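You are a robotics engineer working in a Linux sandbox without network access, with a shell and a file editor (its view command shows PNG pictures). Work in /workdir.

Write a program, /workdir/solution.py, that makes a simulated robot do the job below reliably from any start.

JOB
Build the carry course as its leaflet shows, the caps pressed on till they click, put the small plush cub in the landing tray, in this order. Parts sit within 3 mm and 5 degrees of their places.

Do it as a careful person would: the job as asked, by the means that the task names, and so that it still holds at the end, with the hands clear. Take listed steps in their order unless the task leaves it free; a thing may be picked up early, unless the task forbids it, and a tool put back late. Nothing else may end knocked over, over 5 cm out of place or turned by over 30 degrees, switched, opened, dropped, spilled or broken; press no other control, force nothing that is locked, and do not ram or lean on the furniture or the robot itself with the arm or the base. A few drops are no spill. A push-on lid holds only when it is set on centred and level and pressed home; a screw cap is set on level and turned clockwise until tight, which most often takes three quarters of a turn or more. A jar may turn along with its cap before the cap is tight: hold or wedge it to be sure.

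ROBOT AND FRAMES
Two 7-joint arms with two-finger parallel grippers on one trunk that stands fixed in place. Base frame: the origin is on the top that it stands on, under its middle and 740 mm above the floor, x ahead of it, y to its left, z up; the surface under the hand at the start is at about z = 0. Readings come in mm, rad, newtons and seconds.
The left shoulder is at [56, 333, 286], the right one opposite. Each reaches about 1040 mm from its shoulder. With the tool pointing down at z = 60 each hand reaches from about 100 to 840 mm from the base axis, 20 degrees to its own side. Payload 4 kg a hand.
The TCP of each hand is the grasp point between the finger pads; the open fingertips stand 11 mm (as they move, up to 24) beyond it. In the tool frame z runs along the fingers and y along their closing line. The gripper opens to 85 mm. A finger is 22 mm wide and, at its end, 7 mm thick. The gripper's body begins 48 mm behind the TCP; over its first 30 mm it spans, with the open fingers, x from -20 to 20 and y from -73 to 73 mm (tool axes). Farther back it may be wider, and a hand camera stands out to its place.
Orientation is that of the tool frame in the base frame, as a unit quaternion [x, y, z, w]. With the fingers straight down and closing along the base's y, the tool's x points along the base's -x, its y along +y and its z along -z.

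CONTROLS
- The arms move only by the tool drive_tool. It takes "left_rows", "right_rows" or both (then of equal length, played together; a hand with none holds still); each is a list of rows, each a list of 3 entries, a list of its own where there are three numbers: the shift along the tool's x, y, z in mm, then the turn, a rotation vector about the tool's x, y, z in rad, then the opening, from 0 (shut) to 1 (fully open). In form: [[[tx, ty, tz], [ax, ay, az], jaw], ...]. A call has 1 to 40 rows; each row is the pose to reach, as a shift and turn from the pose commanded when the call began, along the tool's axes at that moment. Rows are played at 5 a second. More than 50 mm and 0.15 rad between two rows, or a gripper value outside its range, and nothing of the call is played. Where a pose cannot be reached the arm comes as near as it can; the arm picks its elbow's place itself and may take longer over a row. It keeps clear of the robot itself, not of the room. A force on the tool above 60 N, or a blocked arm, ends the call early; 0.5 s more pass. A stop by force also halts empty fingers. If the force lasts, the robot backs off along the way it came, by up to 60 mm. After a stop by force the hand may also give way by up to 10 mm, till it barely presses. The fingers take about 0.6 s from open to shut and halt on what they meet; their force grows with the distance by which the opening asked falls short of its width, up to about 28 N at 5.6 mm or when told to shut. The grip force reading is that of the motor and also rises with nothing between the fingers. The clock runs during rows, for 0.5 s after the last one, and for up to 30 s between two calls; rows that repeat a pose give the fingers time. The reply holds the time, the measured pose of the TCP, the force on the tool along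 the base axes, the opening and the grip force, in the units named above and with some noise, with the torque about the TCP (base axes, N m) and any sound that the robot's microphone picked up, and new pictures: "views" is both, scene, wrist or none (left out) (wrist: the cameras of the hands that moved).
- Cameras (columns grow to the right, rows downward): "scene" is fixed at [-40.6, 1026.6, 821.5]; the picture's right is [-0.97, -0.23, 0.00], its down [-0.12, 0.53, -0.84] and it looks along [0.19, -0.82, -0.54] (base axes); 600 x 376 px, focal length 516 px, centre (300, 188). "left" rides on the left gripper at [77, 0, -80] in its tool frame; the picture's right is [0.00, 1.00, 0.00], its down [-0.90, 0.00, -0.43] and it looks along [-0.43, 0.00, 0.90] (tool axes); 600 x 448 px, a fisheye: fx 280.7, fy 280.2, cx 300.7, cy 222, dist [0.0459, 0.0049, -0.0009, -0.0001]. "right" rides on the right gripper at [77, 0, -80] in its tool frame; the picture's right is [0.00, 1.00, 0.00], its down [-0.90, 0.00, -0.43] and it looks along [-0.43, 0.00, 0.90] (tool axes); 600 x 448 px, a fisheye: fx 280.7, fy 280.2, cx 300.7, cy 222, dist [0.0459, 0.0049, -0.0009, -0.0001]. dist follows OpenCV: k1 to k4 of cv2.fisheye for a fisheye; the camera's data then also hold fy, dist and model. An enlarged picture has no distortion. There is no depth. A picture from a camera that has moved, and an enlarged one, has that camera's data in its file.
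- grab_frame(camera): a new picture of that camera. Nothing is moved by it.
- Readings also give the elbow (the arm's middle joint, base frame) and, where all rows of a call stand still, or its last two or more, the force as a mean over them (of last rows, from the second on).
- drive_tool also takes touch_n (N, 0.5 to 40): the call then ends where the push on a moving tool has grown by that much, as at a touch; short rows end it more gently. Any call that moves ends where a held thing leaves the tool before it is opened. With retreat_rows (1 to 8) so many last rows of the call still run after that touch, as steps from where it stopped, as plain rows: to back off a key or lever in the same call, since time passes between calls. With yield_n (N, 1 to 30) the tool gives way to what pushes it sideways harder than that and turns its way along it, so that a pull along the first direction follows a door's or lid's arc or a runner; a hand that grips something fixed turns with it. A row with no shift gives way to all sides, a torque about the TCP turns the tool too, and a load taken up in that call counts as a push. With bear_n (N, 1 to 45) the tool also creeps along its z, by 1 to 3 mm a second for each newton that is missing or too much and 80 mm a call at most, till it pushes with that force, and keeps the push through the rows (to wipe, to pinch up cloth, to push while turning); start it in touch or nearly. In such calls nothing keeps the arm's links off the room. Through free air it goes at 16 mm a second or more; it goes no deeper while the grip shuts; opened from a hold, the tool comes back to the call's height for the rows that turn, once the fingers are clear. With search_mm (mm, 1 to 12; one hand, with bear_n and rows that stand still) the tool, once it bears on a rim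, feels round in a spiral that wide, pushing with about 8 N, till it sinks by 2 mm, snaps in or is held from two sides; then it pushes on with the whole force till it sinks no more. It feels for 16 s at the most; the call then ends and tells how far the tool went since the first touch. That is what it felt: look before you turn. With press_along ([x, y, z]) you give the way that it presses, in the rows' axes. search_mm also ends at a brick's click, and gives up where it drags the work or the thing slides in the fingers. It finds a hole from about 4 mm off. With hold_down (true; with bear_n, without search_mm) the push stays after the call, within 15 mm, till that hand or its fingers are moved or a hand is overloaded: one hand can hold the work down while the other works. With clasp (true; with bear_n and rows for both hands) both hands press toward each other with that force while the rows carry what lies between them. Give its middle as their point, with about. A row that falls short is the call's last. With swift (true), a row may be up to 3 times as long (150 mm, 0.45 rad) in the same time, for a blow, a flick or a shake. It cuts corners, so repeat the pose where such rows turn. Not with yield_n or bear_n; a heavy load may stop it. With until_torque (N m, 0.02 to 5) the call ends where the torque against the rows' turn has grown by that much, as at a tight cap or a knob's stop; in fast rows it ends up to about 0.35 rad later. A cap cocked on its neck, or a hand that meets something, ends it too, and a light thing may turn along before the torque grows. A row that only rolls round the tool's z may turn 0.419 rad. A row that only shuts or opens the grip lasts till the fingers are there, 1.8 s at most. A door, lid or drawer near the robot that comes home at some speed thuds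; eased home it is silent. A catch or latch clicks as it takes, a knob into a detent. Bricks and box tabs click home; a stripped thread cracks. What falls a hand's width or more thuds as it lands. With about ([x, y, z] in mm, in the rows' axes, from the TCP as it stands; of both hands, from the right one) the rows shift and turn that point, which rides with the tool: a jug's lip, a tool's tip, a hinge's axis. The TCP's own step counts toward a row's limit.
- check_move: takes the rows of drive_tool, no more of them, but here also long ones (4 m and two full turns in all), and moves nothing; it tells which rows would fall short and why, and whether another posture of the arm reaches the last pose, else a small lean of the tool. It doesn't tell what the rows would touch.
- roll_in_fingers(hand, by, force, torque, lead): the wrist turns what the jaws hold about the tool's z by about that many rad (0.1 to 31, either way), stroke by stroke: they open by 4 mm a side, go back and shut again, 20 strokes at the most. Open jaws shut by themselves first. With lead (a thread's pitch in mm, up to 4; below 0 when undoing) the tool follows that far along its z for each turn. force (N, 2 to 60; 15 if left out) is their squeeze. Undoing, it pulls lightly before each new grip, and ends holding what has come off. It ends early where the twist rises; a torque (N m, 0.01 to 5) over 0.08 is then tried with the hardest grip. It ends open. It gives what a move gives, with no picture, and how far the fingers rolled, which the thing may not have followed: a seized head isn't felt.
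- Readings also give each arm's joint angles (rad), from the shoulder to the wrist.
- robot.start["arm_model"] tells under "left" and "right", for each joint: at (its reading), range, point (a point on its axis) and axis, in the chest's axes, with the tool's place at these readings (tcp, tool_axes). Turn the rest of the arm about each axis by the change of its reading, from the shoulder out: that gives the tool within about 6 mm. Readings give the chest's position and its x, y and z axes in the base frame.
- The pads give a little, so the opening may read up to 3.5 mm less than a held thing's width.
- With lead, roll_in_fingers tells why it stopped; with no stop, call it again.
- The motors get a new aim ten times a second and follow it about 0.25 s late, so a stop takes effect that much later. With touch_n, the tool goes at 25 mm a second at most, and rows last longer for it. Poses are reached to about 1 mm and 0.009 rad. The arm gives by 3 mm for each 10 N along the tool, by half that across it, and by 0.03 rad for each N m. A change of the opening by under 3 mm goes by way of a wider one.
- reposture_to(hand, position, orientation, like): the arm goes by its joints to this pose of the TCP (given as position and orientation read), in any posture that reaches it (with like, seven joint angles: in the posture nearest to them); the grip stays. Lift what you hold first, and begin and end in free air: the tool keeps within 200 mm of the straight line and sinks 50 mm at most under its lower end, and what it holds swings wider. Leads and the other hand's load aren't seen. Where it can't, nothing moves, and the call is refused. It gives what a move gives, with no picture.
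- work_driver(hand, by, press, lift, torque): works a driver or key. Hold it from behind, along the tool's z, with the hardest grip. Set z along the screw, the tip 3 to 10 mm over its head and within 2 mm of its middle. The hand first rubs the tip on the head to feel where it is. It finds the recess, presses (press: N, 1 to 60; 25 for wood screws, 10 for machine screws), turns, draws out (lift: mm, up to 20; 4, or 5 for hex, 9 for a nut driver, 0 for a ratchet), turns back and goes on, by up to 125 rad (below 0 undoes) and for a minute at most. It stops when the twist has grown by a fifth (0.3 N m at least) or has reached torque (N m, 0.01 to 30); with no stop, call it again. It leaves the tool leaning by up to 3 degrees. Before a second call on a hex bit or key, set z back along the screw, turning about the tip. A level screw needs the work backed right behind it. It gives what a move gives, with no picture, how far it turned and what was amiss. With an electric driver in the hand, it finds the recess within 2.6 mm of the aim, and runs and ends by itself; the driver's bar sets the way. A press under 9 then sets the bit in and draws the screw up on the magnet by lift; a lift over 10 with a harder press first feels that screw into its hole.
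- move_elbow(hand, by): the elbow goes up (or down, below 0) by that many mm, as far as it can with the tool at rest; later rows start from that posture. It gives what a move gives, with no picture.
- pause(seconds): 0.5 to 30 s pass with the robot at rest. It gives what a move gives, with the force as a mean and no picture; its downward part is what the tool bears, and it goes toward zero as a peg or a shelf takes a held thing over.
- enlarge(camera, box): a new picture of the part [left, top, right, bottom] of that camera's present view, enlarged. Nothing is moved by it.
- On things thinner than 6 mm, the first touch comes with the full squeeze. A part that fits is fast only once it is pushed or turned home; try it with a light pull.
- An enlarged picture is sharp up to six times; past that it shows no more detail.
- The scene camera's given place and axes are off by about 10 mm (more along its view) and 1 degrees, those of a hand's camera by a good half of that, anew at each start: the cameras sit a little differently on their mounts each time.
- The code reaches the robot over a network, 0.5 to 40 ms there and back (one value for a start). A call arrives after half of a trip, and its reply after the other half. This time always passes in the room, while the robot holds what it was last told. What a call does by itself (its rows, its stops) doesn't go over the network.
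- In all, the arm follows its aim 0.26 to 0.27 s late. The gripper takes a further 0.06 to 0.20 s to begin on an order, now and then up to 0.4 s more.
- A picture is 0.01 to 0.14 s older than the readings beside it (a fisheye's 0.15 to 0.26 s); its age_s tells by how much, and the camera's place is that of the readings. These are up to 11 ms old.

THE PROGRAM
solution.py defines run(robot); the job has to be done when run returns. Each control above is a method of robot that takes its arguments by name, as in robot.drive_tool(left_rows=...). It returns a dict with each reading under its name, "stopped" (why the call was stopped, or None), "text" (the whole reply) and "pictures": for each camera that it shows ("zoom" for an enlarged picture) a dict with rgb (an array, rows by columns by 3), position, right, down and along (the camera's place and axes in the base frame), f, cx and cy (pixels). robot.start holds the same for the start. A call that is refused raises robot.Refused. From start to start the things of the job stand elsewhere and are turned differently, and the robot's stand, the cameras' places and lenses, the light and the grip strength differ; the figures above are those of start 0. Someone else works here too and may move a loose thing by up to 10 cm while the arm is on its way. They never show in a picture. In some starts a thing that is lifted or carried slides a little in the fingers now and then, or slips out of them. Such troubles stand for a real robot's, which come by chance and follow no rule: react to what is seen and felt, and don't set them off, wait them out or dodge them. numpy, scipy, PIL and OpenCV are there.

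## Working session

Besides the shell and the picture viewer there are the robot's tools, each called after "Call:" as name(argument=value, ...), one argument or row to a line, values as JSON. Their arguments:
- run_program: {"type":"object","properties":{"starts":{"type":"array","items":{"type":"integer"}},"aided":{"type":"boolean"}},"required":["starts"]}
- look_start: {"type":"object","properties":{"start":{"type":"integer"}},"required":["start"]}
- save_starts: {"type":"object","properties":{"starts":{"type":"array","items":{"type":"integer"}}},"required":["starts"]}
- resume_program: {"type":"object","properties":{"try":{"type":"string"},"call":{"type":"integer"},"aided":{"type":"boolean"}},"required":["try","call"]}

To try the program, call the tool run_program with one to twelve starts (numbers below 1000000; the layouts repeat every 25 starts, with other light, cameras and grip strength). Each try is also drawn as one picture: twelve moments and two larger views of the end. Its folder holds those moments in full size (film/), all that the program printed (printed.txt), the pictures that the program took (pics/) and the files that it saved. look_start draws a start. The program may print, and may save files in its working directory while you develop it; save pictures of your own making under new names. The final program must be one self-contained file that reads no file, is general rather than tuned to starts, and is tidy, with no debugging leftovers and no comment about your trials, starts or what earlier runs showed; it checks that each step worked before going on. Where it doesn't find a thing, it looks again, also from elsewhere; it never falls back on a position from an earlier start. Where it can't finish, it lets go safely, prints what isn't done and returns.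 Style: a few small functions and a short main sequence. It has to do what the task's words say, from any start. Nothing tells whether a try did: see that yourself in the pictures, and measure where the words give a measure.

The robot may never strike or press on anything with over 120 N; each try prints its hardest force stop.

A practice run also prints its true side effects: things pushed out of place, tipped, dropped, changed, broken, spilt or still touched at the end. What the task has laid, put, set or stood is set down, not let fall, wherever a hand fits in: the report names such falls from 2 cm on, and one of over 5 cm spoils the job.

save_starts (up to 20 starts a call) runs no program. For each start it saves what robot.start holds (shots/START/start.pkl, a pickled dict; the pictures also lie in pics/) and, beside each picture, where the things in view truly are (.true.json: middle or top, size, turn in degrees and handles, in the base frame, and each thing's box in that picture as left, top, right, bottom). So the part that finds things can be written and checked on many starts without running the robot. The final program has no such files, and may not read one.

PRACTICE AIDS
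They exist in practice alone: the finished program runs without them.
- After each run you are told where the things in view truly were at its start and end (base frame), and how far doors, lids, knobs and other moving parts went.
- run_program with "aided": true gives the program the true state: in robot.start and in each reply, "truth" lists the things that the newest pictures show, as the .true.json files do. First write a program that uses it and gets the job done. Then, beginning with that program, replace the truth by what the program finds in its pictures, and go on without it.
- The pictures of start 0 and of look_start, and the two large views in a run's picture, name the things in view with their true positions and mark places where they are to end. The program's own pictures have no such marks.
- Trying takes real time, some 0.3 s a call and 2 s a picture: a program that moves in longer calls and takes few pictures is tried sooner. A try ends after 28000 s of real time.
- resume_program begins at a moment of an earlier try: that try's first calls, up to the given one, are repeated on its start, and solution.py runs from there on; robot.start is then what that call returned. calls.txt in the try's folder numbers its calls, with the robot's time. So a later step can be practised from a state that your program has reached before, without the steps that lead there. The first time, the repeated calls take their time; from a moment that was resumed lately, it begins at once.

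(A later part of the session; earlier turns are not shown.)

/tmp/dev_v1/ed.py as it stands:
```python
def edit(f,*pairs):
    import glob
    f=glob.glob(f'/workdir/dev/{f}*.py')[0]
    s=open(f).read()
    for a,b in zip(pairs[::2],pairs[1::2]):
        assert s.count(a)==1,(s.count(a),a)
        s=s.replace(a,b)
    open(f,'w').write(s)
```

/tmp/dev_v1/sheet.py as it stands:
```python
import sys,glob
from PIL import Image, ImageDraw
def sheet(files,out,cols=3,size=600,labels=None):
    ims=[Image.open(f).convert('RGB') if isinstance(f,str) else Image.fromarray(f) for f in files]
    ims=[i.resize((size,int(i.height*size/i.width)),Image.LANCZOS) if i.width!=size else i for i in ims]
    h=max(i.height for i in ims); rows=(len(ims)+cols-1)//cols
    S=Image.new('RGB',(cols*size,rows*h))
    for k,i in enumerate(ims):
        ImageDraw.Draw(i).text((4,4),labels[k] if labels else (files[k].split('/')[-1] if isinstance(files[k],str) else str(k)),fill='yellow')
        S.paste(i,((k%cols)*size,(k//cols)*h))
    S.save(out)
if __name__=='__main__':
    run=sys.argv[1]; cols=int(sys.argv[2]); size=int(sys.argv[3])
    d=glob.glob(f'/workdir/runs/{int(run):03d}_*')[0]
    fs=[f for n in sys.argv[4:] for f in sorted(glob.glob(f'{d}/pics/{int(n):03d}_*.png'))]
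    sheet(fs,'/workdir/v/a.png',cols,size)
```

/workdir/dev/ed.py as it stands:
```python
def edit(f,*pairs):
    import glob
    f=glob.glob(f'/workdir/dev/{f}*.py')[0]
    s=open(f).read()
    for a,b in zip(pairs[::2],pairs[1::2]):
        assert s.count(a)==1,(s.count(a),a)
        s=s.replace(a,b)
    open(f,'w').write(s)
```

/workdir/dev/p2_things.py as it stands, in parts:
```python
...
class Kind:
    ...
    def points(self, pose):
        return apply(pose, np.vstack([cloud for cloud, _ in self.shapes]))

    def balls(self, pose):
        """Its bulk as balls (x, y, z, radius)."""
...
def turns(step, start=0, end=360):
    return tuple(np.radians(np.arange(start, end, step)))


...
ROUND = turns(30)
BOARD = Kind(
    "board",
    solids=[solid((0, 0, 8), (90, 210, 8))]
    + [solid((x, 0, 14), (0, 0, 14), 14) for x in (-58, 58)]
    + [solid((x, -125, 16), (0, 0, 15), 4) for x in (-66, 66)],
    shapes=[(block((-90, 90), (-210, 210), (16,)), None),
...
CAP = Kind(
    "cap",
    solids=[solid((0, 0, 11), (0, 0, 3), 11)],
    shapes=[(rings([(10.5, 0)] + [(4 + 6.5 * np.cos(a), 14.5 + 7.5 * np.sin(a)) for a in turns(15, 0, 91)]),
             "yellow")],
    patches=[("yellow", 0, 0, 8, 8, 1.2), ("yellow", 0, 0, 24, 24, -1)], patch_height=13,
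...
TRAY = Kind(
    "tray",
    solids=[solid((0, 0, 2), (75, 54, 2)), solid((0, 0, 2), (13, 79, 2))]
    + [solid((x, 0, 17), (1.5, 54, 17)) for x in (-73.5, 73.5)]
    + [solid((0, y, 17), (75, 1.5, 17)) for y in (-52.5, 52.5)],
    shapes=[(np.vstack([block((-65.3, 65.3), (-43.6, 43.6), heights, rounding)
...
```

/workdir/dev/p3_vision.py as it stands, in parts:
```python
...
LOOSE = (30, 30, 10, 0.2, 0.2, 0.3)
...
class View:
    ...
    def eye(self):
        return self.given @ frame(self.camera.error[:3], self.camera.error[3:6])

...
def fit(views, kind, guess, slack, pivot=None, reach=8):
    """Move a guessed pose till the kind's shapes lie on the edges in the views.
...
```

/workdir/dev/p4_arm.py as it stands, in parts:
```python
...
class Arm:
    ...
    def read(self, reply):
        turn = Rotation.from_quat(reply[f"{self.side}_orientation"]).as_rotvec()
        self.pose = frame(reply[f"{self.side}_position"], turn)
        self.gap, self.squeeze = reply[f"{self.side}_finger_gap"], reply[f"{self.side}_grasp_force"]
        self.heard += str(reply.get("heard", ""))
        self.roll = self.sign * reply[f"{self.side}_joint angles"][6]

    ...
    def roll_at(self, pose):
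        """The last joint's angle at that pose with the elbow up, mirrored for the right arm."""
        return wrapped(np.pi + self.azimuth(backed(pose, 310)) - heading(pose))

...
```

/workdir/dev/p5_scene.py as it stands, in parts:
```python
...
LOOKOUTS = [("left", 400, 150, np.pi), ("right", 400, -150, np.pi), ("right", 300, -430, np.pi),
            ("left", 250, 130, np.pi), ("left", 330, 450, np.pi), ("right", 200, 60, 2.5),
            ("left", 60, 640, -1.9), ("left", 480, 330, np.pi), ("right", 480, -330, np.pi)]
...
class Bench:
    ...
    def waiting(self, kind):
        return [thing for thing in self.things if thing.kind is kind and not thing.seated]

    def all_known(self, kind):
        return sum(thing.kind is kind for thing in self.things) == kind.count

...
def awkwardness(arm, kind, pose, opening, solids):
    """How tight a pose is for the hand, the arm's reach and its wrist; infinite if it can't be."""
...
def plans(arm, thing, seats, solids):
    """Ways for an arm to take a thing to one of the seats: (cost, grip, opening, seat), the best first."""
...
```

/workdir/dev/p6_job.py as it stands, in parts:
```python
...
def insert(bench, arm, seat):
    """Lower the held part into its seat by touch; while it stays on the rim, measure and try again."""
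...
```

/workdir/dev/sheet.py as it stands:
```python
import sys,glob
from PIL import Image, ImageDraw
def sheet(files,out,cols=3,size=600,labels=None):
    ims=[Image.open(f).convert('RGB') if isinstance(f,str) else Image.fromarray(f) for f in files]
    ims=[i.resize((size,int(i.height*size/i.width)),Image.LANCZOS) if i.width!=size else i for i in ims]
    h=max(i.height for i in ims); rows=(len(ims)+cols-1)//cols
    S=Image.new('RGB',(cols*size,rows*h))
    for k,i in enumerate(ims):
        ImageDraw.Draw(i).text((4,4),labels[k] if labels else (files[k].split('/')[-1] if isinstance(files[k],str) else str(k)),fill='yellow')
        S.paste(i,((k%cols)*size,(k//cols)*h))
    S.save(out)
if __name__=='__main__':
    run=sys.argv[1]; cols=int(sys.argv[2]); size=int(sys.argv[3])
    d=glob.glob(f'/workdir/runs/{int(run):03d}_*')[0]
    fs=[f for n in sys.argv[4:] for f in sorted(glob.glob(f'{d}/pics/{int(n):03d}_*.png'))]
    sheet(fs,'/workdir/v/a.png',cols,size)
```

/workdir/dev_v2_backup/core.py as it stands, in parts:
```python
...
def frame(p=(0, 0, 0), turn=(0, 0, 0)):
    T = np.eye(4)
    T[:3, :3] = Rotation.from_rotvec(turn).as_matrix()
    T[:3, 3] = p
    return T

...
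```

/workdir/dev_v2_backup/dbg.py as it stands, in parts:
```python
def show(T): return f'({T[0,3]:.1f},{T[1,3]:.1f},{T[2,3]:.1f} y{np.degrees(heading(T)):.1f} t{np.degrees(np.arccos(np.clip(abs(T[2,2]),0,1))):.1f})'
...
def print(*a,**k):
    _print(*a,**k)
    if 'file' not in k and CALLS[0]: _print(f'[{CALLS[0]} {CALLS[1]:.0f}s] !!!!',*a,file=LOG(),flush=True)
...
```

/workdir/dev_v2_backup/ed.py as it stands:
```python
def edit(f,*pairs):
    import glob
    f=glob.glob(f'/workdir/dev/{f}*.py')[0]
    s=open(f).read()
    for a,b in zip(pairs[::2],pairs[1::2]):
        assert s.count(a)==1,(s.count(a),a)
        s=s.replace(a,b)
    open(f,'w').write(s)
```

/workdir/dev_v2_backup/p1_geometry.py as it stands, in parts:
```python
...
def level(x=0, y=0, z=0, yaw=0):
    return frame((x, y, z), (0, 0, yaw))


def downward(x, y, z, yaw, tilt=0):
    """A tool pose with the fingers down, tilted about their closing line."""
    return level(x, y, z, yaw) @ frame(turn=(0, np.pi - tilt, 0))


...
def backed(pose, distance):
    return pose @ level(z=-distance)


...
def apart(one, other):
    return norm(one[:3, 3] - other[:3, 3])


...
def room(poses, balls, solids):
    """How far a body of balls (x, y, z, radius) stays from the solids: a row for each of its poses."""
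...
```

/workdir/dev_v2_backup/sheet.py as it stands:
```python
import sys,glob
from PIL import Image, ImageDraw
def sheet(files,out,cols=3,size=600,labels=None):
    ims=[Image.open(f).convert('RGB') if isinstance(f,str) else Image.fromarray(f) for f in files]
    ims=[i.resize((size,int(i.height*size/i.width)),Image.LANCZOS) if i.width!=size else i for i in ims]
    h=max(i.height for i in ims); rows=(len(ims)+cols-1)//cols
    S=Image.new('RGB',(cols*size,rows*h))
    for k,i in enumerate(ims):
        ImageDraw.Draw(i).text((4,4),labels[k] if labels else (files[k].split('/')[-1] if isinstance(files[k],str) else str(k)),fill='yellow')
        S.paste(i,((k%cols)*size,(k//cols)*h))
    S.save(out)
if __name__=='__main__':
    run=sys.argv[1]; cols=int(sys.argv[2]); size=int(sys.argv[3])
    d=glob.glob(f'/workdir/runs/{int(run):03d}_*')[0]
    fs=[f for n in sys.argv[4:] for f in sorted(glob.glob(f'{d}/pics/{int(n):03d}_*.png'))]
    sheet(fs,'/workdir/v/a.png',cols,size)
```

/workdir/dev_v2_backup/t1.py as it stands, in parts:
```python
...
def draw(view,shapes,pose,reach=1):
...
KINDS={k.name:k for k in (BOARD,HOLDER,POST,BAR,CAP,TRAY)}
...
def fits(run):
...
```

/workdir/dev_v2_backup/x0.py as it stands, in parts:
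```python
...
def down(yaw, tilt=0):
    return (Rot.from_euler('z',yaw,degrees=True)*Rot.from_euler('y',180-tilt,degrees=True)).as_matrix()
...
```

```bash
cd /workdir; grep -v "check\|first" runs/023_start136/log.txt | cut -c1-170 | sed -n '/\[182 /,/\[560 /p' | grep -v "drive left {'touch_n': [468]}" | head -90
```

```text
[182 244s] located cap (399.5,219.6,2.5 y-0.0 t0.8) 0.72 (399.5,219.3,0.0 y-0.0 t0.0) 0.59
[182 244s] offers [('right', 0, None), ('left', 0, None)]
[182 244s] shove -4.64 (372.5,219.3,41.4 y180.0 t0.0) (427.5,219.3,41.4 y180.0 t0.0) False
[188 253s] measure cap (399.5,219.3,0.0 y-0.0 t0.0) -> (398.9,219.4,0.0 y-0.0 t0.0) 0.55
[192 262s]    drive left {'touch_n': 35} [386.7, 219.5, 44.8] F [-27.5, -0.7, 19.8] gap 0.0  
[193 266s]    drive left {'touch_n': 35} [447.0, 219.9, 43.5] F [1.8, 0.2, 5.6] gap 0.0  
[194 269s]    drive left {'touch_n': 35} [432.6, 220.4, 44.1] F [7.3, 1.7, 8.4] gap 0.0  
[201 277s] sight book (633.0,336.0,0.0 y3.0 t0.0)
[201 277s] sight cap (467.1,-28.3,0.0 y-0.0 t0.0)
[201 277s] sight cap (421.1,221.8,0.0 y-0.0 t0.0)
[201 277s] sight cub (321.0,126.0,16.0 y96.0 t0.0)
[207 284s] located cap (466.8,-29.4,0.2 y-0.0 t1.8) 0.96 (466.8,-29.2,0.0 y-0.0 t0.0) 0.93
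[207 284s] offers [('right', 60, 8.0), ('left', 60, 7.4)]
[208 284s] chosen left 7.37 (466.8,-29.2,28.0 y30.0 t0.0) (378.8,-0.3,161.0 y179.8 t0.0) 37
[215 294s] measure cap (466.8,-29.2,0.0 y-0.0 t0.0) -> (466.4,-28.2,0.0 y-0.0 t0.0) 0.99
[220 301s] measure cap (466.4,-28.2,0.0 y-0.0 t0.0) -> (466.4,-28.5,0.0 y-0.0 t0.0) 0.6
[221 302s] gripped (466.9,-28.9,28.3 y30.2 t0.2) 21.0 41.5 -0.55
[228 312s] measure cap (378.5,-0.6,171.9 y149.6 t0.2) -> (379.3,-0.7,171.4 y149.6 t0.6) 0.72
[229 314s] entry (378.1,-0.2,161.8 y180.0 t0.5) (378.4,0.2,176.6 y179.8 t0.6)
[234 320s] measure cap (378.8,-0.3,133.0 y149.8 t0.0) -> (378.9,-0.2,132.9 y149.8 t0.1) 0.78
[234 320s] seated (378.9,-0.2,132.9 y149.8 t0.1)
[240 325s] sight book (633.0,336.0,0.0 y3.0 t0.0)
[240 325s] sight cap (420.9,221.9,0.0 y-0.0 t0.0)
[240 325s] sight cub (321.0,126.0,16.0 y96.0 t0.0)
[246 333s] located cap (411.5,219.0,11.4 y1.2 t89.9) 0.76 (411.4,219.0,10.5 y1.6 t90.0) 0.77
[246 333s] offers [('right', 0, None), ('left', 0, None)]
[246 333s] shove -1.89 (392.4,212.2,41.8 y180.0 t17.2) (427.4,212.2,41.8 y180.0 t17.2) False
[254 349s]    drive right {'touch_n': 8} [396.4, 192.7, 97.8] F [-0.5, 0.0, -0.2] gap 0.1  
[256 350s] measure cap (411.4,219.0,10.5 y1.6 t90.0) -> (410.1,218.3,10.5 y1.2 t90.0) 0.88
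[257 352s]    drive right {'touch_n': 6} [393.6, 204.8, 65.5] F [-0.1, -0.4, 0.2] gap 0.1  
[259 355s]    drive right {'touch_n': 4} [392.2, 211.7, 41.7] F [-0.1, 1.0, -0.4] gap 0.1  
[260 360s]    drive right {'touch_n': 35} [426.8, 211.7, 41.8] F [-0.1, -0.8, -0.2] gap 0.1  
[269 375s] sight book (633.0,336.0,0.0 y3.0 t0.0)
[269 375s] sight cap (449.0,223.2,0.0 y-0.0 t0.0)
[269 375s] sight cub (324.0,126.0,16.0 y96.0 t0.0)
[275 384s] located cap (437.9,220.6,12.5 y4.4 t77.6) 0.99 (437.6,220.8,10.5 y2.9 t90.0) 0.83
[275 384s] offers [('right', 0, None), ('left', 0, None)]
[275 384s] offers [('right', 0, None), ('left', 0, None)]
[275 384s] offers [('right', 0, None), ('left', 0, None)]
[275 384s] offers [('right', 0, None), ('left', 0, None)]
[275 384s] offers [('right', 0, None), ('left', 8, 23.4)]
[276 384s] chosen left 23.39 (301.8,317.5,26.6 y-90.2 t44.0) (270.9,13.9,161.6 y59.8 t46.0) 37
[276 384s] offers [('right', 16, 13.0), ('left', 0, None)]
[281 395s] chosen right 13.01 (452.6,221.6,30.5 y-177.1 t0.0) (298.8,303.3,30.5 y-89.8 t0.0) 37
[285 403s]    drive right {'touch_n': 8} [453.1, 222.9, 91.2] F [1.3, -0.2, -0.5] gap 37.4  
[287 404s] measure cap (437.6,220.8,10.5 y2.9 t90.0) -> (436.4,219.5,10.5 y5.1 t90.0) 0.74
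[288 406s]    drive right {'touch_n': 6} [451.4, 221.1, 74.8] F [0.5, 0.1, -0.2] gap 37.4  
[289 409s]    drive right {'touch_n': 4} [451.7, 220.8, 31.0] F [0.3, 0.3, 0.3] gap 37.4  
[291 410s] measure cap (436.4,219.5,10.5 y5.1 t90.0) -> (436.0,220.2,10.5 y3.6 t90.0) 0.66
[292 411s] gripped (451.8,221.0,31.4 y-175.0 t0.2) 21.0 41.4 0.15
[296 416s] measure cap (434.9,219.8,110.8 y3.6 t90.0) -> (434.6,219.4,109.8 y3.7 t89.9) 0.59
[299 420s]    drive right {'touch_n': 8} [297.9, 304.3, 67.5] F [0.6, 0.0, -0.2] gap 21.0  
[300 424s]    drive right {'touch_n': 4} [297.8, 305.1, 30.5] F [0.6, -0.1, 0.7] gap 21.0 row 15 (right hand): the force on the tool changed by as much as was  
[302 427s]    drive right {'touch_n': 15} [297.8, 303.9, 79.1] F [0.0, 0.4, -0.5] gap 34.6  
[307 437s]    drive right {'touch_n': 8} [292.6, -480.2, 351.2] F [-0.7, -0.2, -0.4] gap 34.6  
[314 446s] sight book (633.0,336.0,0.0 y3.0 t0.0)
[314 446s] sight cap (303.4,300.4,0.0 y-0.0 t0.0)
[314 446s] sight cub (324.0,126.0,16.0 y96.0 t0.0)
[320 454s] located cap (300.7,290.4,12.3 y90.7 t78.1) 0.95 (300.2,290.1,10.5 y87.0 t90.0) 0.7
[320 454s] offers [('right', 0, None), ('left', 8, 23.3)]
[321 454s] chosen left 23.34 (301.6,318.7,26.6 y-93.0 t44.0) (270.9,13.9,161.6 y59.8 t46.0) 37
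[328 463s] measure cap (300.2,290.1,10.5 y87.0 t90.0) -> (299.6,292.4,10.5 y87.7 t90.0) 0.67
[332 468s] measure cap (299.6,292.4,10.5 y87.7 t90.0) -> (297.4,295.7,10.5 y79.8 t90.0) 0.25
[332 468s] !!!! the cap is no longer where it was; trying again
[335 473s]    drive left {'touch_n': 15} [301.4, 355.4, 61.2] F [-0.2, -0.4, -0.5] gap 51.3  
[341 480s] sight book (633.0,336.0,0.0 y3.0 t0.0)
[341 480s] sight cap (303.0,300.9,0.0 y-0.0 t0.0)
[341 480s] sight cub (321.0,126.0,16.0 y96.0 t0.0)
[347 487s] located cap (300.9,290.3,13.1 y90.3 t78.0) 0.94 (300.1,290.1,10.5 y86.8 t90.0) 0.69
[347 487s] offers [('right', 0, None), ('left', 8, 23.3)]
[348 487s] chosen left 23.34 (301.7,318.6,26.6 y-93.2 t44.0) (270.9,13.9,161.6 y59.8 t46.0) 37
[355 495s] measure cap (300.1,290.1,10.5 y86.8 t90.0) -> (299.7,292.7,10.5 y88.1 t90.0) 0.69
[359 501s] measure cap (299.7,292.7,10.5 y88.1 t90.0) -> (298.5,294.3,10.5 y84.3 t90.0) 0.22
[359 501s] !!!! the cap is no longer where it was; trying again
[362 505s]    drive left {'touch_n': 15} [304.0, 355.9, 62.5] F [0.6, 0.6, 0.1] gap 51.8  
[368 512s] sight book (633.0,336.0,0.0 y3.0 t0.0)
[368 512s] sight cap (303.0,300.1,0.0 y-0.0 t0.0)
[368 512s] sight cub (321.0,126.0,16.0 y96.0 t0.0)
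[374 520s] located cap (301.1,290.2,13.6 y90.5 t78.0) 0.98 (300.3,290.1,10.5 y87.5 t90.0) 0.72
[374 520s] offers [('right', 0, None), ('left', 8, 23.4)]
[375 520s] chosen left 23.35 (301.6,318.7,26.6 y-92.5 t44.0) (270.9,13.9,161.6 y59.8 t46.0) 37
[382 530s] measure cap (300.3,290.1,10.5 y87.5 t90.0) -> (299.9,293.1,10.5 y88.4 t90.0) 0.66
[386 535s] measure cap (299.9,293.1,10.5 y88.4 t90.0) -> (299.2,294.5,10.5 y85.7 t90.0) 0.4
[387 536s] gripped (300.8,321.8,26.8 y-91.6 t44.0) 19.1 41.5 -0.42
[390 540s]    drive left {} [306.6, 335.1, 150.9] F [-0.6, -0.6, 0.0] gap 0.0 row 5 (left hand): the held thing left the tool; the commanded pose i thud
[390 540s] !!!! the cap is not in the fingers; trying again
[393 544s]    drive left {'touch_n': 15} [310.5, 367.8, 189.7] F [0.0, 0.4, -0.6] gap 14.0  
[399 551s] sight book (633.0,336.0,0.0 y3.0 t0.0)
[399 551s] sight cap (173.9,55.6,0.0 y-0.0 t0.0)
[399 551s] sight cub (324.0,126.0,16.0 y96.0 t0.0)
```

```bash
cd /workdir; cat > dev/t15.py <<'EOF'
exec(open('dev/t1.py').read())
run=sys.argv[1]; calls=[int(a) for a in sys.argv[2:]]
F=fits(run); ims=[];lab=[]
for c in calls:
    es=[e for e in F if e['call']==c]
    if not es: continue
    e=es[0]
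    for v in e['views']():
        ims.append(draw(v,KINDS[e['kind']].shapes,e['out'][0])); lab.append(f"{c} {e['kind']} {show(e['out'][0])} {e['out'][1]:.2f}")
sheet(ims,'/workdir/v/a.png',4,360,lab)
EOF
python3 dev/t15.py 023_start111 275 356 366 378 392 396 370
```

```text
(no output)
```

View /workdir/v/a.png

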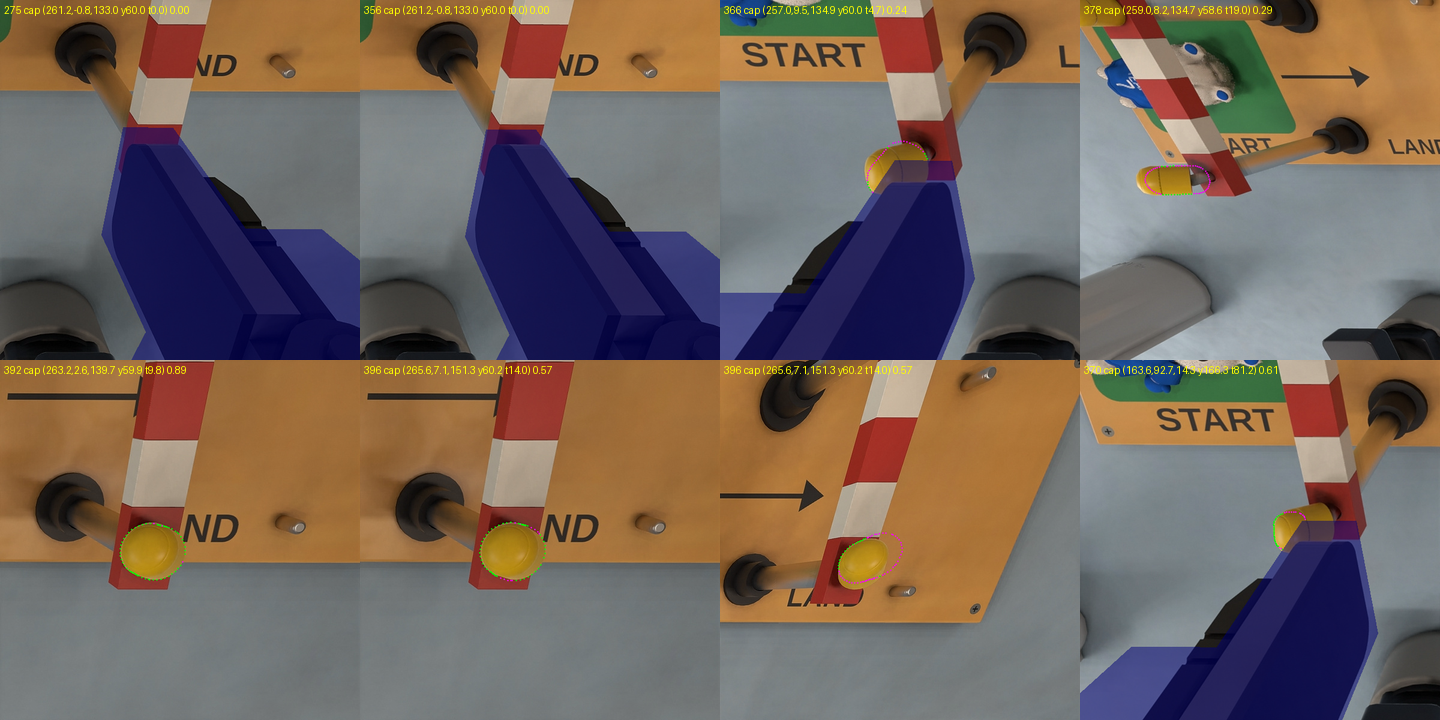

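```bash
cd /workdir; cat > /tmp/a.py <<'EOF'
exec(open('dev/t1.py').read())
F=fits('023_start111')
e=[e for e in F if e['call']==396][0]; V=e['views']()
for g in e['guesses']:
    p,s=fit(V,CAP,g,LOOSE); print(show(g),show(p),round(s,2))
for z in range(130,156,3):
    g=level(261.2,-0.8,z); p,s=fit(V,CAP,g,LOOSE); print(show(g),show(p),round(s,2), p[:3,2], [round(fit([v],CAP,p,(.01,0,0,0,0,0))[1],2) for v in V])
print([show(v.eye()) for v in V])
EOF
python3 /tmp/a.py; sed -n 392,398p runs/023_start111/calls.txt | cut -c1-200
```

```text
(261.2,-0.8,133.0 y60.0 t0.0) (262.3,-0.0,132.9 y60.0 t6.3) 0.48
(260.3,-3.4,125.7 y59.9 t9.8) (261.9,-0.4,131.6 y59.9 t5.9) 0.51
(263.2,2.6,139.7 y59.9 t9.8) (263.3,2.7,140.2 y60.0 t10.9) 0.48
(266.2,8.7,153.7 y59.9 t9.8) (265.3,6.5,150.0 y60.3 t13.9) 0.58
(269.1,14.7,167.7 y59.9 t9.8) (265.7,7.1,151.2 y60.3 t13.9) 0.58
(261.2,-0.8,130.0 y-0.0 t0.0) (262.1,-0.5,131.6 y0.1 t5.5) 0.54 [0.05 0.08 1.  ] [np.float64(0.75), np.float64(0.27)]
(261.2,-0.8,133.0 y-0.0 t0.0) (262.3,-0.4,132.1 y0.1 t5.7) 0.53 [0.05 0.09 0.99] [np.float64(0.73), np.float64(0.25)]
(261.2,-0.8,136.0 y-0.0 t0.0) (262.3,0.3,133.8 y0.2 t6.7) 0.49 [0.07 0.1  0.99] [np.float64(0.81), np.float64(0.18)]
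(261.2,-0.8,139.0 y-0.0 t0.0) (263.3,2.6,139.6 y0.4 t9.8) 0.51 [0.1  0.14 0.99] [np.float64(0.88), np.float64(0.07)]
(261.2,-0.8,142.0 y-0.0 t0.0) (264.5,4.9,145.7 y0.5 t11.7) 0.52 [0.1  0.18 0.98] [np.float64(0.92), np.float64(0.1)]
(261.2,-0.8,145.0 y-0.0 t0.0) (264.7,5.4,146.8 y0.6 t12.2) 0.57 [0.11 0.18 0.98] [np.float64(0.89), np.float64(0.15)]
(261.2,-0.8,148.0 y-0.0 t0.0) (264.8,5.4,147.1 y0.6 t12.7) 0.51 [0.1  0.19 0.98] [np.float64(0.88), np.float64(0.19)]
(261.2,-0.8,151.0 y-0.0 t0.0) (264.7,5.8,146.8 y-0.0 t5.7) 0.4 [ 0.1 -0.   1. ] [np.float64(0.6), np.float64(0.18)]
(261.2,-0.8,154.0 y-0.0 t0.0) (264.8,6.3,147.0 y-0.2 t7.3) 0.4 [ 0.09 -0.09  0.99] [np.float64(0.57), np.float64(0.22)]
['(326.2,131.5,439.1 y90.2 t25.5)', '(246.1,213.9,438.5 y90.2 t25.5)']
392 502.2 s enlarge
393 503.6 s drive_tool
394 504.7 s drive_tool
395 504.7 s enlarge
396 505.9 s drive_tool
397 509.1 s drive_tool
398 510.8 s reposture_to
```

```bash
cd /workdir; grep -v "check" runs/023_start128/log.txt | cut -c1-170 | sed -n '1,60p' | grep -v "drive left {'touch_n': [468]}" ; python3 dev/t15.py 023_start128 106 116; cat dev/t4.py
```

```text
[8 23s] sight leaflet (441.0,-30.0,0.0 y10.0 t0.0)
[10 25s] sight board (217.6,9.7,0.0 y-0.2 t0.0)
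[16 34s]    drive right {'touch_n': 8} [218.3, 118.4, 169.1] F [0.4, 0.0, 0.5] gap 85.2  
[21 40s]    drive right {'touch_n': 8} [217.0, 9.4, 100.3] F [0.9, -0.2, -1.1] gap 85.2  
[26 45s]    drive right {'touch_n': 8} [218.4, -60.6, 201.1] F [0.7, -0.3, 0.2] gap 85.2  
[28 46s] calibrated right (219.8,0.5,0.0 y0.1 t0.0) 0.89 [4.42, 3.58, -9.85, 14.7, 14.84, -3.43, -7.02] [1.26, 1.35, 1.38]
[36 61s] sight leaflet (450.0,-42.0,0.0 y10.0 t0.0)
[38 63s] sight board (225.8,-2.9,0.0 y0.7 t0.0)
[56 83s] calibrated left (219.2,0.2,0.0 y-0.2 t0.0) 0.85 [-2.68, 4.16, -1.43, 2.39, -2.96, 14.31, -1.81] [1.3, 1.46, 1.53]
[62 91s] sight post holder (301.4,291.0,0.0 y90.0 t0.0)
[64 92s] sight book (531.0,339.0,0.0 y3.0 t0.0)
[64 92s] sight crossbar (192.3,367.7,0.0 y42.0 t0.0)
[64 92s] sight cap (338.9,373.2,0.0 y-0.0 t0.0)
[64 92s] sight cap (44.5,112.1,0.0 y-0.0 t0.0)
[64 92s] sight cub (222.0,129.0,16.0 y96.0 t0.0)
[66 96s]   first post (301.4,259.0,4.0 y90.0 t0.0) (294.1,262.0,3.9 y90.1 t3.6) 0.9
[70 100s] located post (299.7,258.3,5.6 y90.0 t0.6) 0.82 (300.0,258.2,4.0 y90.0 t0.0) 0.84
[70 100s] offers [('right', 60, 1.0), ('left', 60, 1.3)]
[71 100s] chosen left 1.25 (300.0,258.2,100.0 y90.0 t0.0) (277.2,0.0,112.0 y119.8 t0.0) 38
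[77 110s] measure post (300.0,258.2,4.0 y90.0 t0.0) -> (299.6,258.2,4.0 y90.0 t0.0) 0.86
[81 116s] measure post (299.6,258.2,4.0 y90.0 t0.0) -> (299.8,258.3,4.0 y90.0 t0.0) 0.81
[82 117s] gripped (299.7,258.4,100.3 y90.2 t0.0) 16.1 21.0 0.11
[88 124s] measure post (278.7,1.3,105.5 y119.6 t0.3) -> (278.6,1.9,105.5 y119.6 t0.4) 0.91
[89 128s] entry (277.3,-0.3,112.2 y119.9 t0.1) (277.7,-0.5,139.0 y119.8 t0.2)
[94 135s] measure post (277.2,0.0,16.0 y119.8 t0.0) -> (276.9,0.9,16.1 y119.8 t0.5) 0.83
[94 135s] seated (276.9,0.9,16.1 y119.8 t0.5)
[100 142s] sight book (531.0,339.0,0.0 y3.0 t0.0)
[100 142s] sight crossbar (192.3,367.7,0.0 y42.0 t0.0)
[100 142s] sight cap (339.0,373.3,0.0 y-0.0 t0.0)
[100 142s] sight cap (44.8,112.4,0.0 y-0.0 t0.0)
[100 142s] sight cub (222.0,129.0,16.0 y96.0 t0.0)
[102 146s]   first post (301.4,323.0,4.0 y90.0 t0.0) (294.6,328.2,4.7 y90.1 t4.5) 0.81
[106 150s] located post (306.6,316.3,129.3 y-89.9 t3.3) 0.65 (300.3,322.2,4.0 y90.0 t0.0) 0.5
[106 150s] offers [('right', 0, None), ('left', 0, None)]
[106 150s] !!!! no hand can get at the post; trying again
[110 164s] sight book (531.0,339.0,0.0 y3.0 t0.0)
[110 164s] sight crossbar (192.5,367.6,0.0 y42.0 t0.0)
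[110 164s] sight cap (339.0,373.3,0.0 y-0.0 t0.0)
[110 164s] sight cap (45.0,112.5,0.0 y-0.0 t0.0)
[110 164s] sight cub (222.0,129.0,16.0 y96.0 t0.0)
[112 168s]   first post (306.6,316.3,129.3 y-89.9 t3.3) (300.3,322.7,122.5 y-90.0 t0.5) 0.71
[116 173s] located post (298.3,324.3,6.0 y90.0 t1.9) 0.78 (306.5,316.7,129.3 y-89.9 t3.3) 0.65
[116 173s] offers [('right', 0, None), ('left', 0, None)]
[116 173s] !!!! no hand can get at the post; trying again
[120 191s] sight book (531.0,339.0,0.0 y3.0 t0.0)
[120 191s] sight crossbar (192.4,367.8,0.0 y42.0 t0.0)
[120 191s] sight cap (339.0,373.3,0.0 y-0.0 t0.0)
[120 191s] sight cap (44.6,112.5,0.0 y-0.0 t0.0)
[120 191s] sight cub (222.0,129.0,16.0 y96.0 t0.0)
[122 195s]   first post (306.5,316.7,129.3 y-89.9 t3.3) (301.8,321.3,125.8 y-90.0 t0.7) 0.68
[126 199s] located post (298.5,324.4,4.9 y90.0 t1.7) 0.83 (306.2,316.5,129.3 y-89.9 t3.3) 0.66
exec(open('dev/t1.py').read())
from col import truth
class Fake:
    Refused=ValueError
    def __init__(s,n): s.start=pickle.load(open(f'shots/{n}/start.pkl','rb'))
def setup(n,robot=None):
    b=Bench(robot or Fake(n)); T=truth(n)
    bx=[t for t in T if 'cub' in t['name']][0]['centre'][0]; B=level(bx,0)
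    for a in b.arms.values(): a.board=B
    b.things=[Thing(BOARD,B),Thing(HOLDER,level(bx+80,290,0,np.pi/2)),Thing(CUB,level(bx,125,16,np.pi/2))]
    b.things+=[Thing(BOOKS[0],level(bx+310,340,0,0.052)),Thing(BOOKS[1],level(bx+310,-450,0,-0.07))]
    b.things+=[Thing(POST,b.things[1].pose@h) for h in HOLDER_HOLES]
    for t in T:
        x,y,z=t['centre']; a=np.radians(t.get('yaw',0))
        if 'cap' in t['name']: b.things.append(Thing(CAP,level(x,y)))
        if 'bar' in t['name']: b.things.append(Thing(BAR,level(x,y,0,a+np.pi/2)))
        if 'tray' in t['name']: b.things.append(Thing(TRAY,level(x,y,0,a)))
        if 'leaf' in t['name']: b.things.append(Thing(LEAFLET,level(x,y,0,a+np.pi/2)@level(-96)))
    return b
if __name__=='__main__':
  for n in map(int,sys.argv[1:]):
    b=setup(n); print('start',n)
    for kind,seat in STEPS:
        th=b.waiting(kind)[0]; sol=b.solids(th); t=time.time(); out=[]
        for a in b.arms.values():
            P=plans(a,th,[a.board@seat@level(yaw=y) for y in kind.alike],sol); ok=None
            lo=next(l for l in LOOKOUTS if l[0]==a.side); S=downward(*lo[1:3],HIGH,lo[3])
            for i,(c,g,o,e) in enumerate(P[:30]):
                p=th.pose@g
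                r1=next(a.routes(S,hover(kind,p),a.roll_at(S),hand_balls(o),b.solids()),None)
                r2=next(a.routes(lifted(p),above_seat(kind,e@g),a.roll_at(p),loaded_balls(kind,g),sol),None)
                if r1 and r2: ok=f'{a.side[0]}{i} {c:.1f} {show(p)} o{o} h{max(q[2,3] for q in r2):.0f}'; break
            out.append(ok or f'{a.side[0]} none/{len(P)}')
        print('  ',kind.name,' | '.join(out),f'{time.time()-t:.0f}s')
        th.pose=a.board@seat; th.seated=True
```

View /workdir/v/a.png

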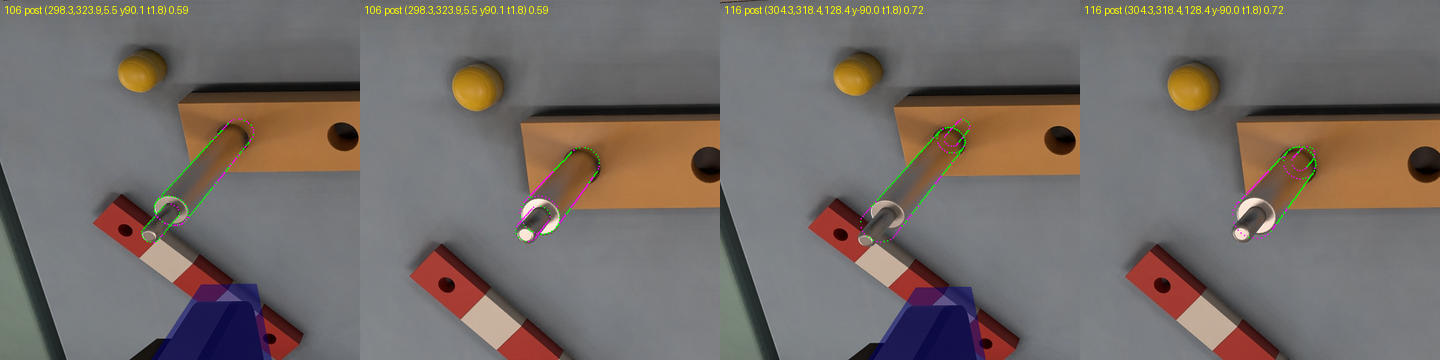

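```bash
cd /workdir; cp -r dev dev_v3_backup; cat > /tmp/e.py <<'EOF'
import sys; sys.path.insert(0,'/workdir/dev')
from ed import edit
edit('p2_',
'''    openings: tuple = ()
''','''    openings: tuple = ()
    slants: list = ()       # tool poses on it for turning it over
    righted: tuple = ()     # how it is then set down: if it lay on its side, and if upside down
''',
'''def lying(middle, radius, yaw):
    """A turned part on its side, its own x pointing down."""
    return level(yaw=yaw) @ frame((-middle, 0, radius), (0, np.pi / 2, 0))
''','''def tipped(back, height, degrees=90, yaw=0):
    """A turned part that is tipped over, its own x pointing down."""
    return level(yaw=yaw) @ frame((-back, 0, height), (0, np.radians(degrees), 0))


def slanted(x, z, degrees):
    """The two tool poses that put the fingertips there in a part's frame, at that angle to its axis."""
    return [backed(downward(x, 0, z, 0, np.radians(degrees)), 24) @ level(yaw=yaw) for yaw in (0, np.pi)]
''',
'''    rests=[lying(middle, 8, yaw) for middle''','''    rests=[tipped(middle, 8, yaw=yaw) for middle''',
'''    patches=[("yellow", 0, 0, 8, 8, 1.2), ("yellow", 0, 0, 24, 24, -1)], patch_height=13,
    rests=[level()] + [lying(11, 10.5, yaw) for yaw in turns(45)],
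    holds=[(0, 0, yaw) for yaw in turns(15)] + [(-6, 0, yaw) for yaw in (0, np.pi)],
    tip_heights=(4, 8), openings=(37, 27), width=21, release=37, depth=13, alike=ROUND, count=2)
''','''    mixups=[level(z=11, yaw=yaw) @ frame(turn=(0.4, 0, 0)) @ level(z=-11, yaw=-yaw) for yaw in turns(60)],
    patches=[("yellow", 0, 0, 8, 8, 1.2), ("yellow", 0, 0, 24, 24, -1)], patch_height=13,
    rests=[level(), tipped(0, 22, 180)]
    + [tipped(11, height, degrees, yaw) for height, degrees in ((10.5, 90), (13, 102)) for yaw in turns(45)],
    holds=[(0, 0, yaw) for yaw in turns(15)], tip_heights=(4, 8), openings=(37, 27),
    slants=slanted(2, 7.5, 53) + slanted(2, 7.5, 67)
    + [level(yaw=yaw) @ grip for yaw in ROUND for grip in slanted(1, 13, 145)],
    righted=(tipped(0, 3.3, 18), tipped(11, 15.3, 110)),
    width=21, release=37, depth=13, alike=ROUND, count=2)
''')
edit('p5_',
'''        others = [other for other in (pose @ mixup for mixup in kind.mixups)
                  if slack is LOOSE or np.allclose(other[2], pose[2])]
''','''        others = [other for other in (pose @ mixup for mixup in kind.mixups) if other[2, 2] > pose[2, 2] - 1
                  and (slack is LOOSE or np.allclose(other[2], pose[2]))]
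''',
'''def locate(arm, kind, guesses):''','''def locate(arm, kind, guesses, sure):''',
'''    if resting_share > kind.sure and (resting_share > 0.78 * share
                                      or abs(kind.points(propped) - kind.points(resting)).max() < 6):
        return resting
    return propped if share > kind.sure else None
''','''    alike = abs(kind.points(propped) - kind.points(resting)).max() < 6
    if resting_share > sure and (alike or resting_share > 0.78 * share):
        return resting
    return propped if share > sure else None
''',
'''        known = [[thing.pose] for thing in self.waiting(kind)[::-1]]
        spots = ([spot @ rest for rest in kind.rests] for spot in self.spots(view, kind))
        trusted = kind is not CAP and self.all_known(kind)
        for guesses in chain([[hint] for hint in hints], *((known, spots) if trusted else (spots, known))):
            pose = locate(arm, kind, guesses)
''','''        hinted = [([hint], FAIRLY_SURE) for hint in hints]
        known = [([thing.pose], FAIRLY_SURE) for thing in self.waiting(kind)[::-1]]
        spots = (([spot @ rest for rest in kind.rests], kind.sure) for spot in self.spots(view, kind))
        trusted = kind is not CAP and self.all_known(kind)
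        for guesses, sure in chain(hinted, *((known, spots) if trusted else (spots, known))):
            pose = locate(arm, kind, guesses, sure)
''',
'''        first = next(lookout for lookout in LOOKOUTS if lookout[0] == side)
        for lookout in sorted(''','''        first = next(lookout for lookout in LOOKOUTS if lookout[0] == side)
        if hints:
            first = min(LOOKOUTS, key=lambda lookout: norm(hints[0][:2, 3] - lookout[1:3]))
        for lookout in sorted(''',
'''    found = []
    for (x, y, yaw), tilt''','''    found = [(grip, opening, 5) for grip in kind.slants for opening in kind.openings]
    for (x, y, yaw), tilt''',
'''    costs = [awkwardness(arm, kind, seat @ grip, kind.release, solids) + 0.3 * abs(arm.roll_at(seat @ grip))
             for seat in seats]
''','''    costs = [awkwardness(arm, kind, pose, kind.release, solids) + 0.3 * abs(arm.roll_at(pose))
             if pose[2, 2] < 0 else np.inf for pose in np.array(seats) @ grip]
''',
'''def choose(bench, thing, seat):
    """The best arm, grip, opening and seat pose for which the whole way is clear and in reach, if any."""
    kind, solids = thing.kind, bench.solids(without=thing)
    offers = {arm: plans(arm, thing, [arm.board @ seat @ level(yaw=yaw) for yaw in kind.alike], solids)
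              for arm in bench.arms.values()}
''','''def choose(bench, thing, seats):
    """The best arm, grip, opening and end pose for which the whole way is clear and in reach, if any.

    The seats are given in the board's frame.
    """
    kind, solids = thing.kind, bench.solids(without=thing)
    ends = np.array([seat @ level(yaw=yaw) for seat in seats for yaw in kind.alike])
    offers = {arm: plans(arm, thing, arm.board @ ends, solids) for arm in bench.arms.values()}
''')
edit('p2_','''    sure: float = 0.45      # the share''','''    sure: float = FAIRLY_SURE   # the share''',
'''@dataclass(eq=False)
class Kind:''','''FAIRLY_SURE = 0.45


@dataclass(eq=False)
class Kind:''')
edit('p6_',
'''    return "snap" in arm.heard or arm.pose[2, 3] < height + 2.5
''','''    return "snap" in arm.heard or arm.pose[2, 3] < height + (6 if arm.held is TRAY else 2.5)
''',
'''def free_spots(bench, kind, near, rest=level()):
    """Poses in which a thing could rest on the table well away from all else, the nearest first."""
    board = bench.waiting(BOARD)[0]
    spots = [board.pose @ level(x, y, 0, yaw) @ rest
             for x, y, yaw in product((-190, -140, -80, -20, 40), range(-360, 361, 60), turns(30))]
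    clear = room(spots, kind.balls(level()), bench.solids()[1:]).min(1)
    return sorted((spot for spot, gap in zip(spots, clear) if gap > 35), key=lambda spot: apart(spot, near))
''','''def free_spots(bench, kind, near, rest):
    """Poses in the board's frame in which a thing could rest well away from all else, the nearest first."""
    board = bench.waiting(BOARD)[0].pose
    spots = np.array([level(x, y, 0, yaw) @ rest
                      for x, y, yaw in product((-190, -140, -80, -20, 40, 150), range(-360, 361, 60), turns(30))])
    clear = room(board @ spots, kind.balls(level()), bench.solids()[1:]).min(1)
    return sorted(spots[clear > 35], key=lambda spot: apart(board @ spot, near))


def as_it_lies(thing):
    """A thing's pose at the origin of the table, on the side that it lies on now."""
    return level(*-thing.pose[:2, 3], -thing.kind.points(thing.pose)[:, 2].min()) @ thing.pose
''')
EOF
python3 /tmp/e.py
```

```text
(no output)
```

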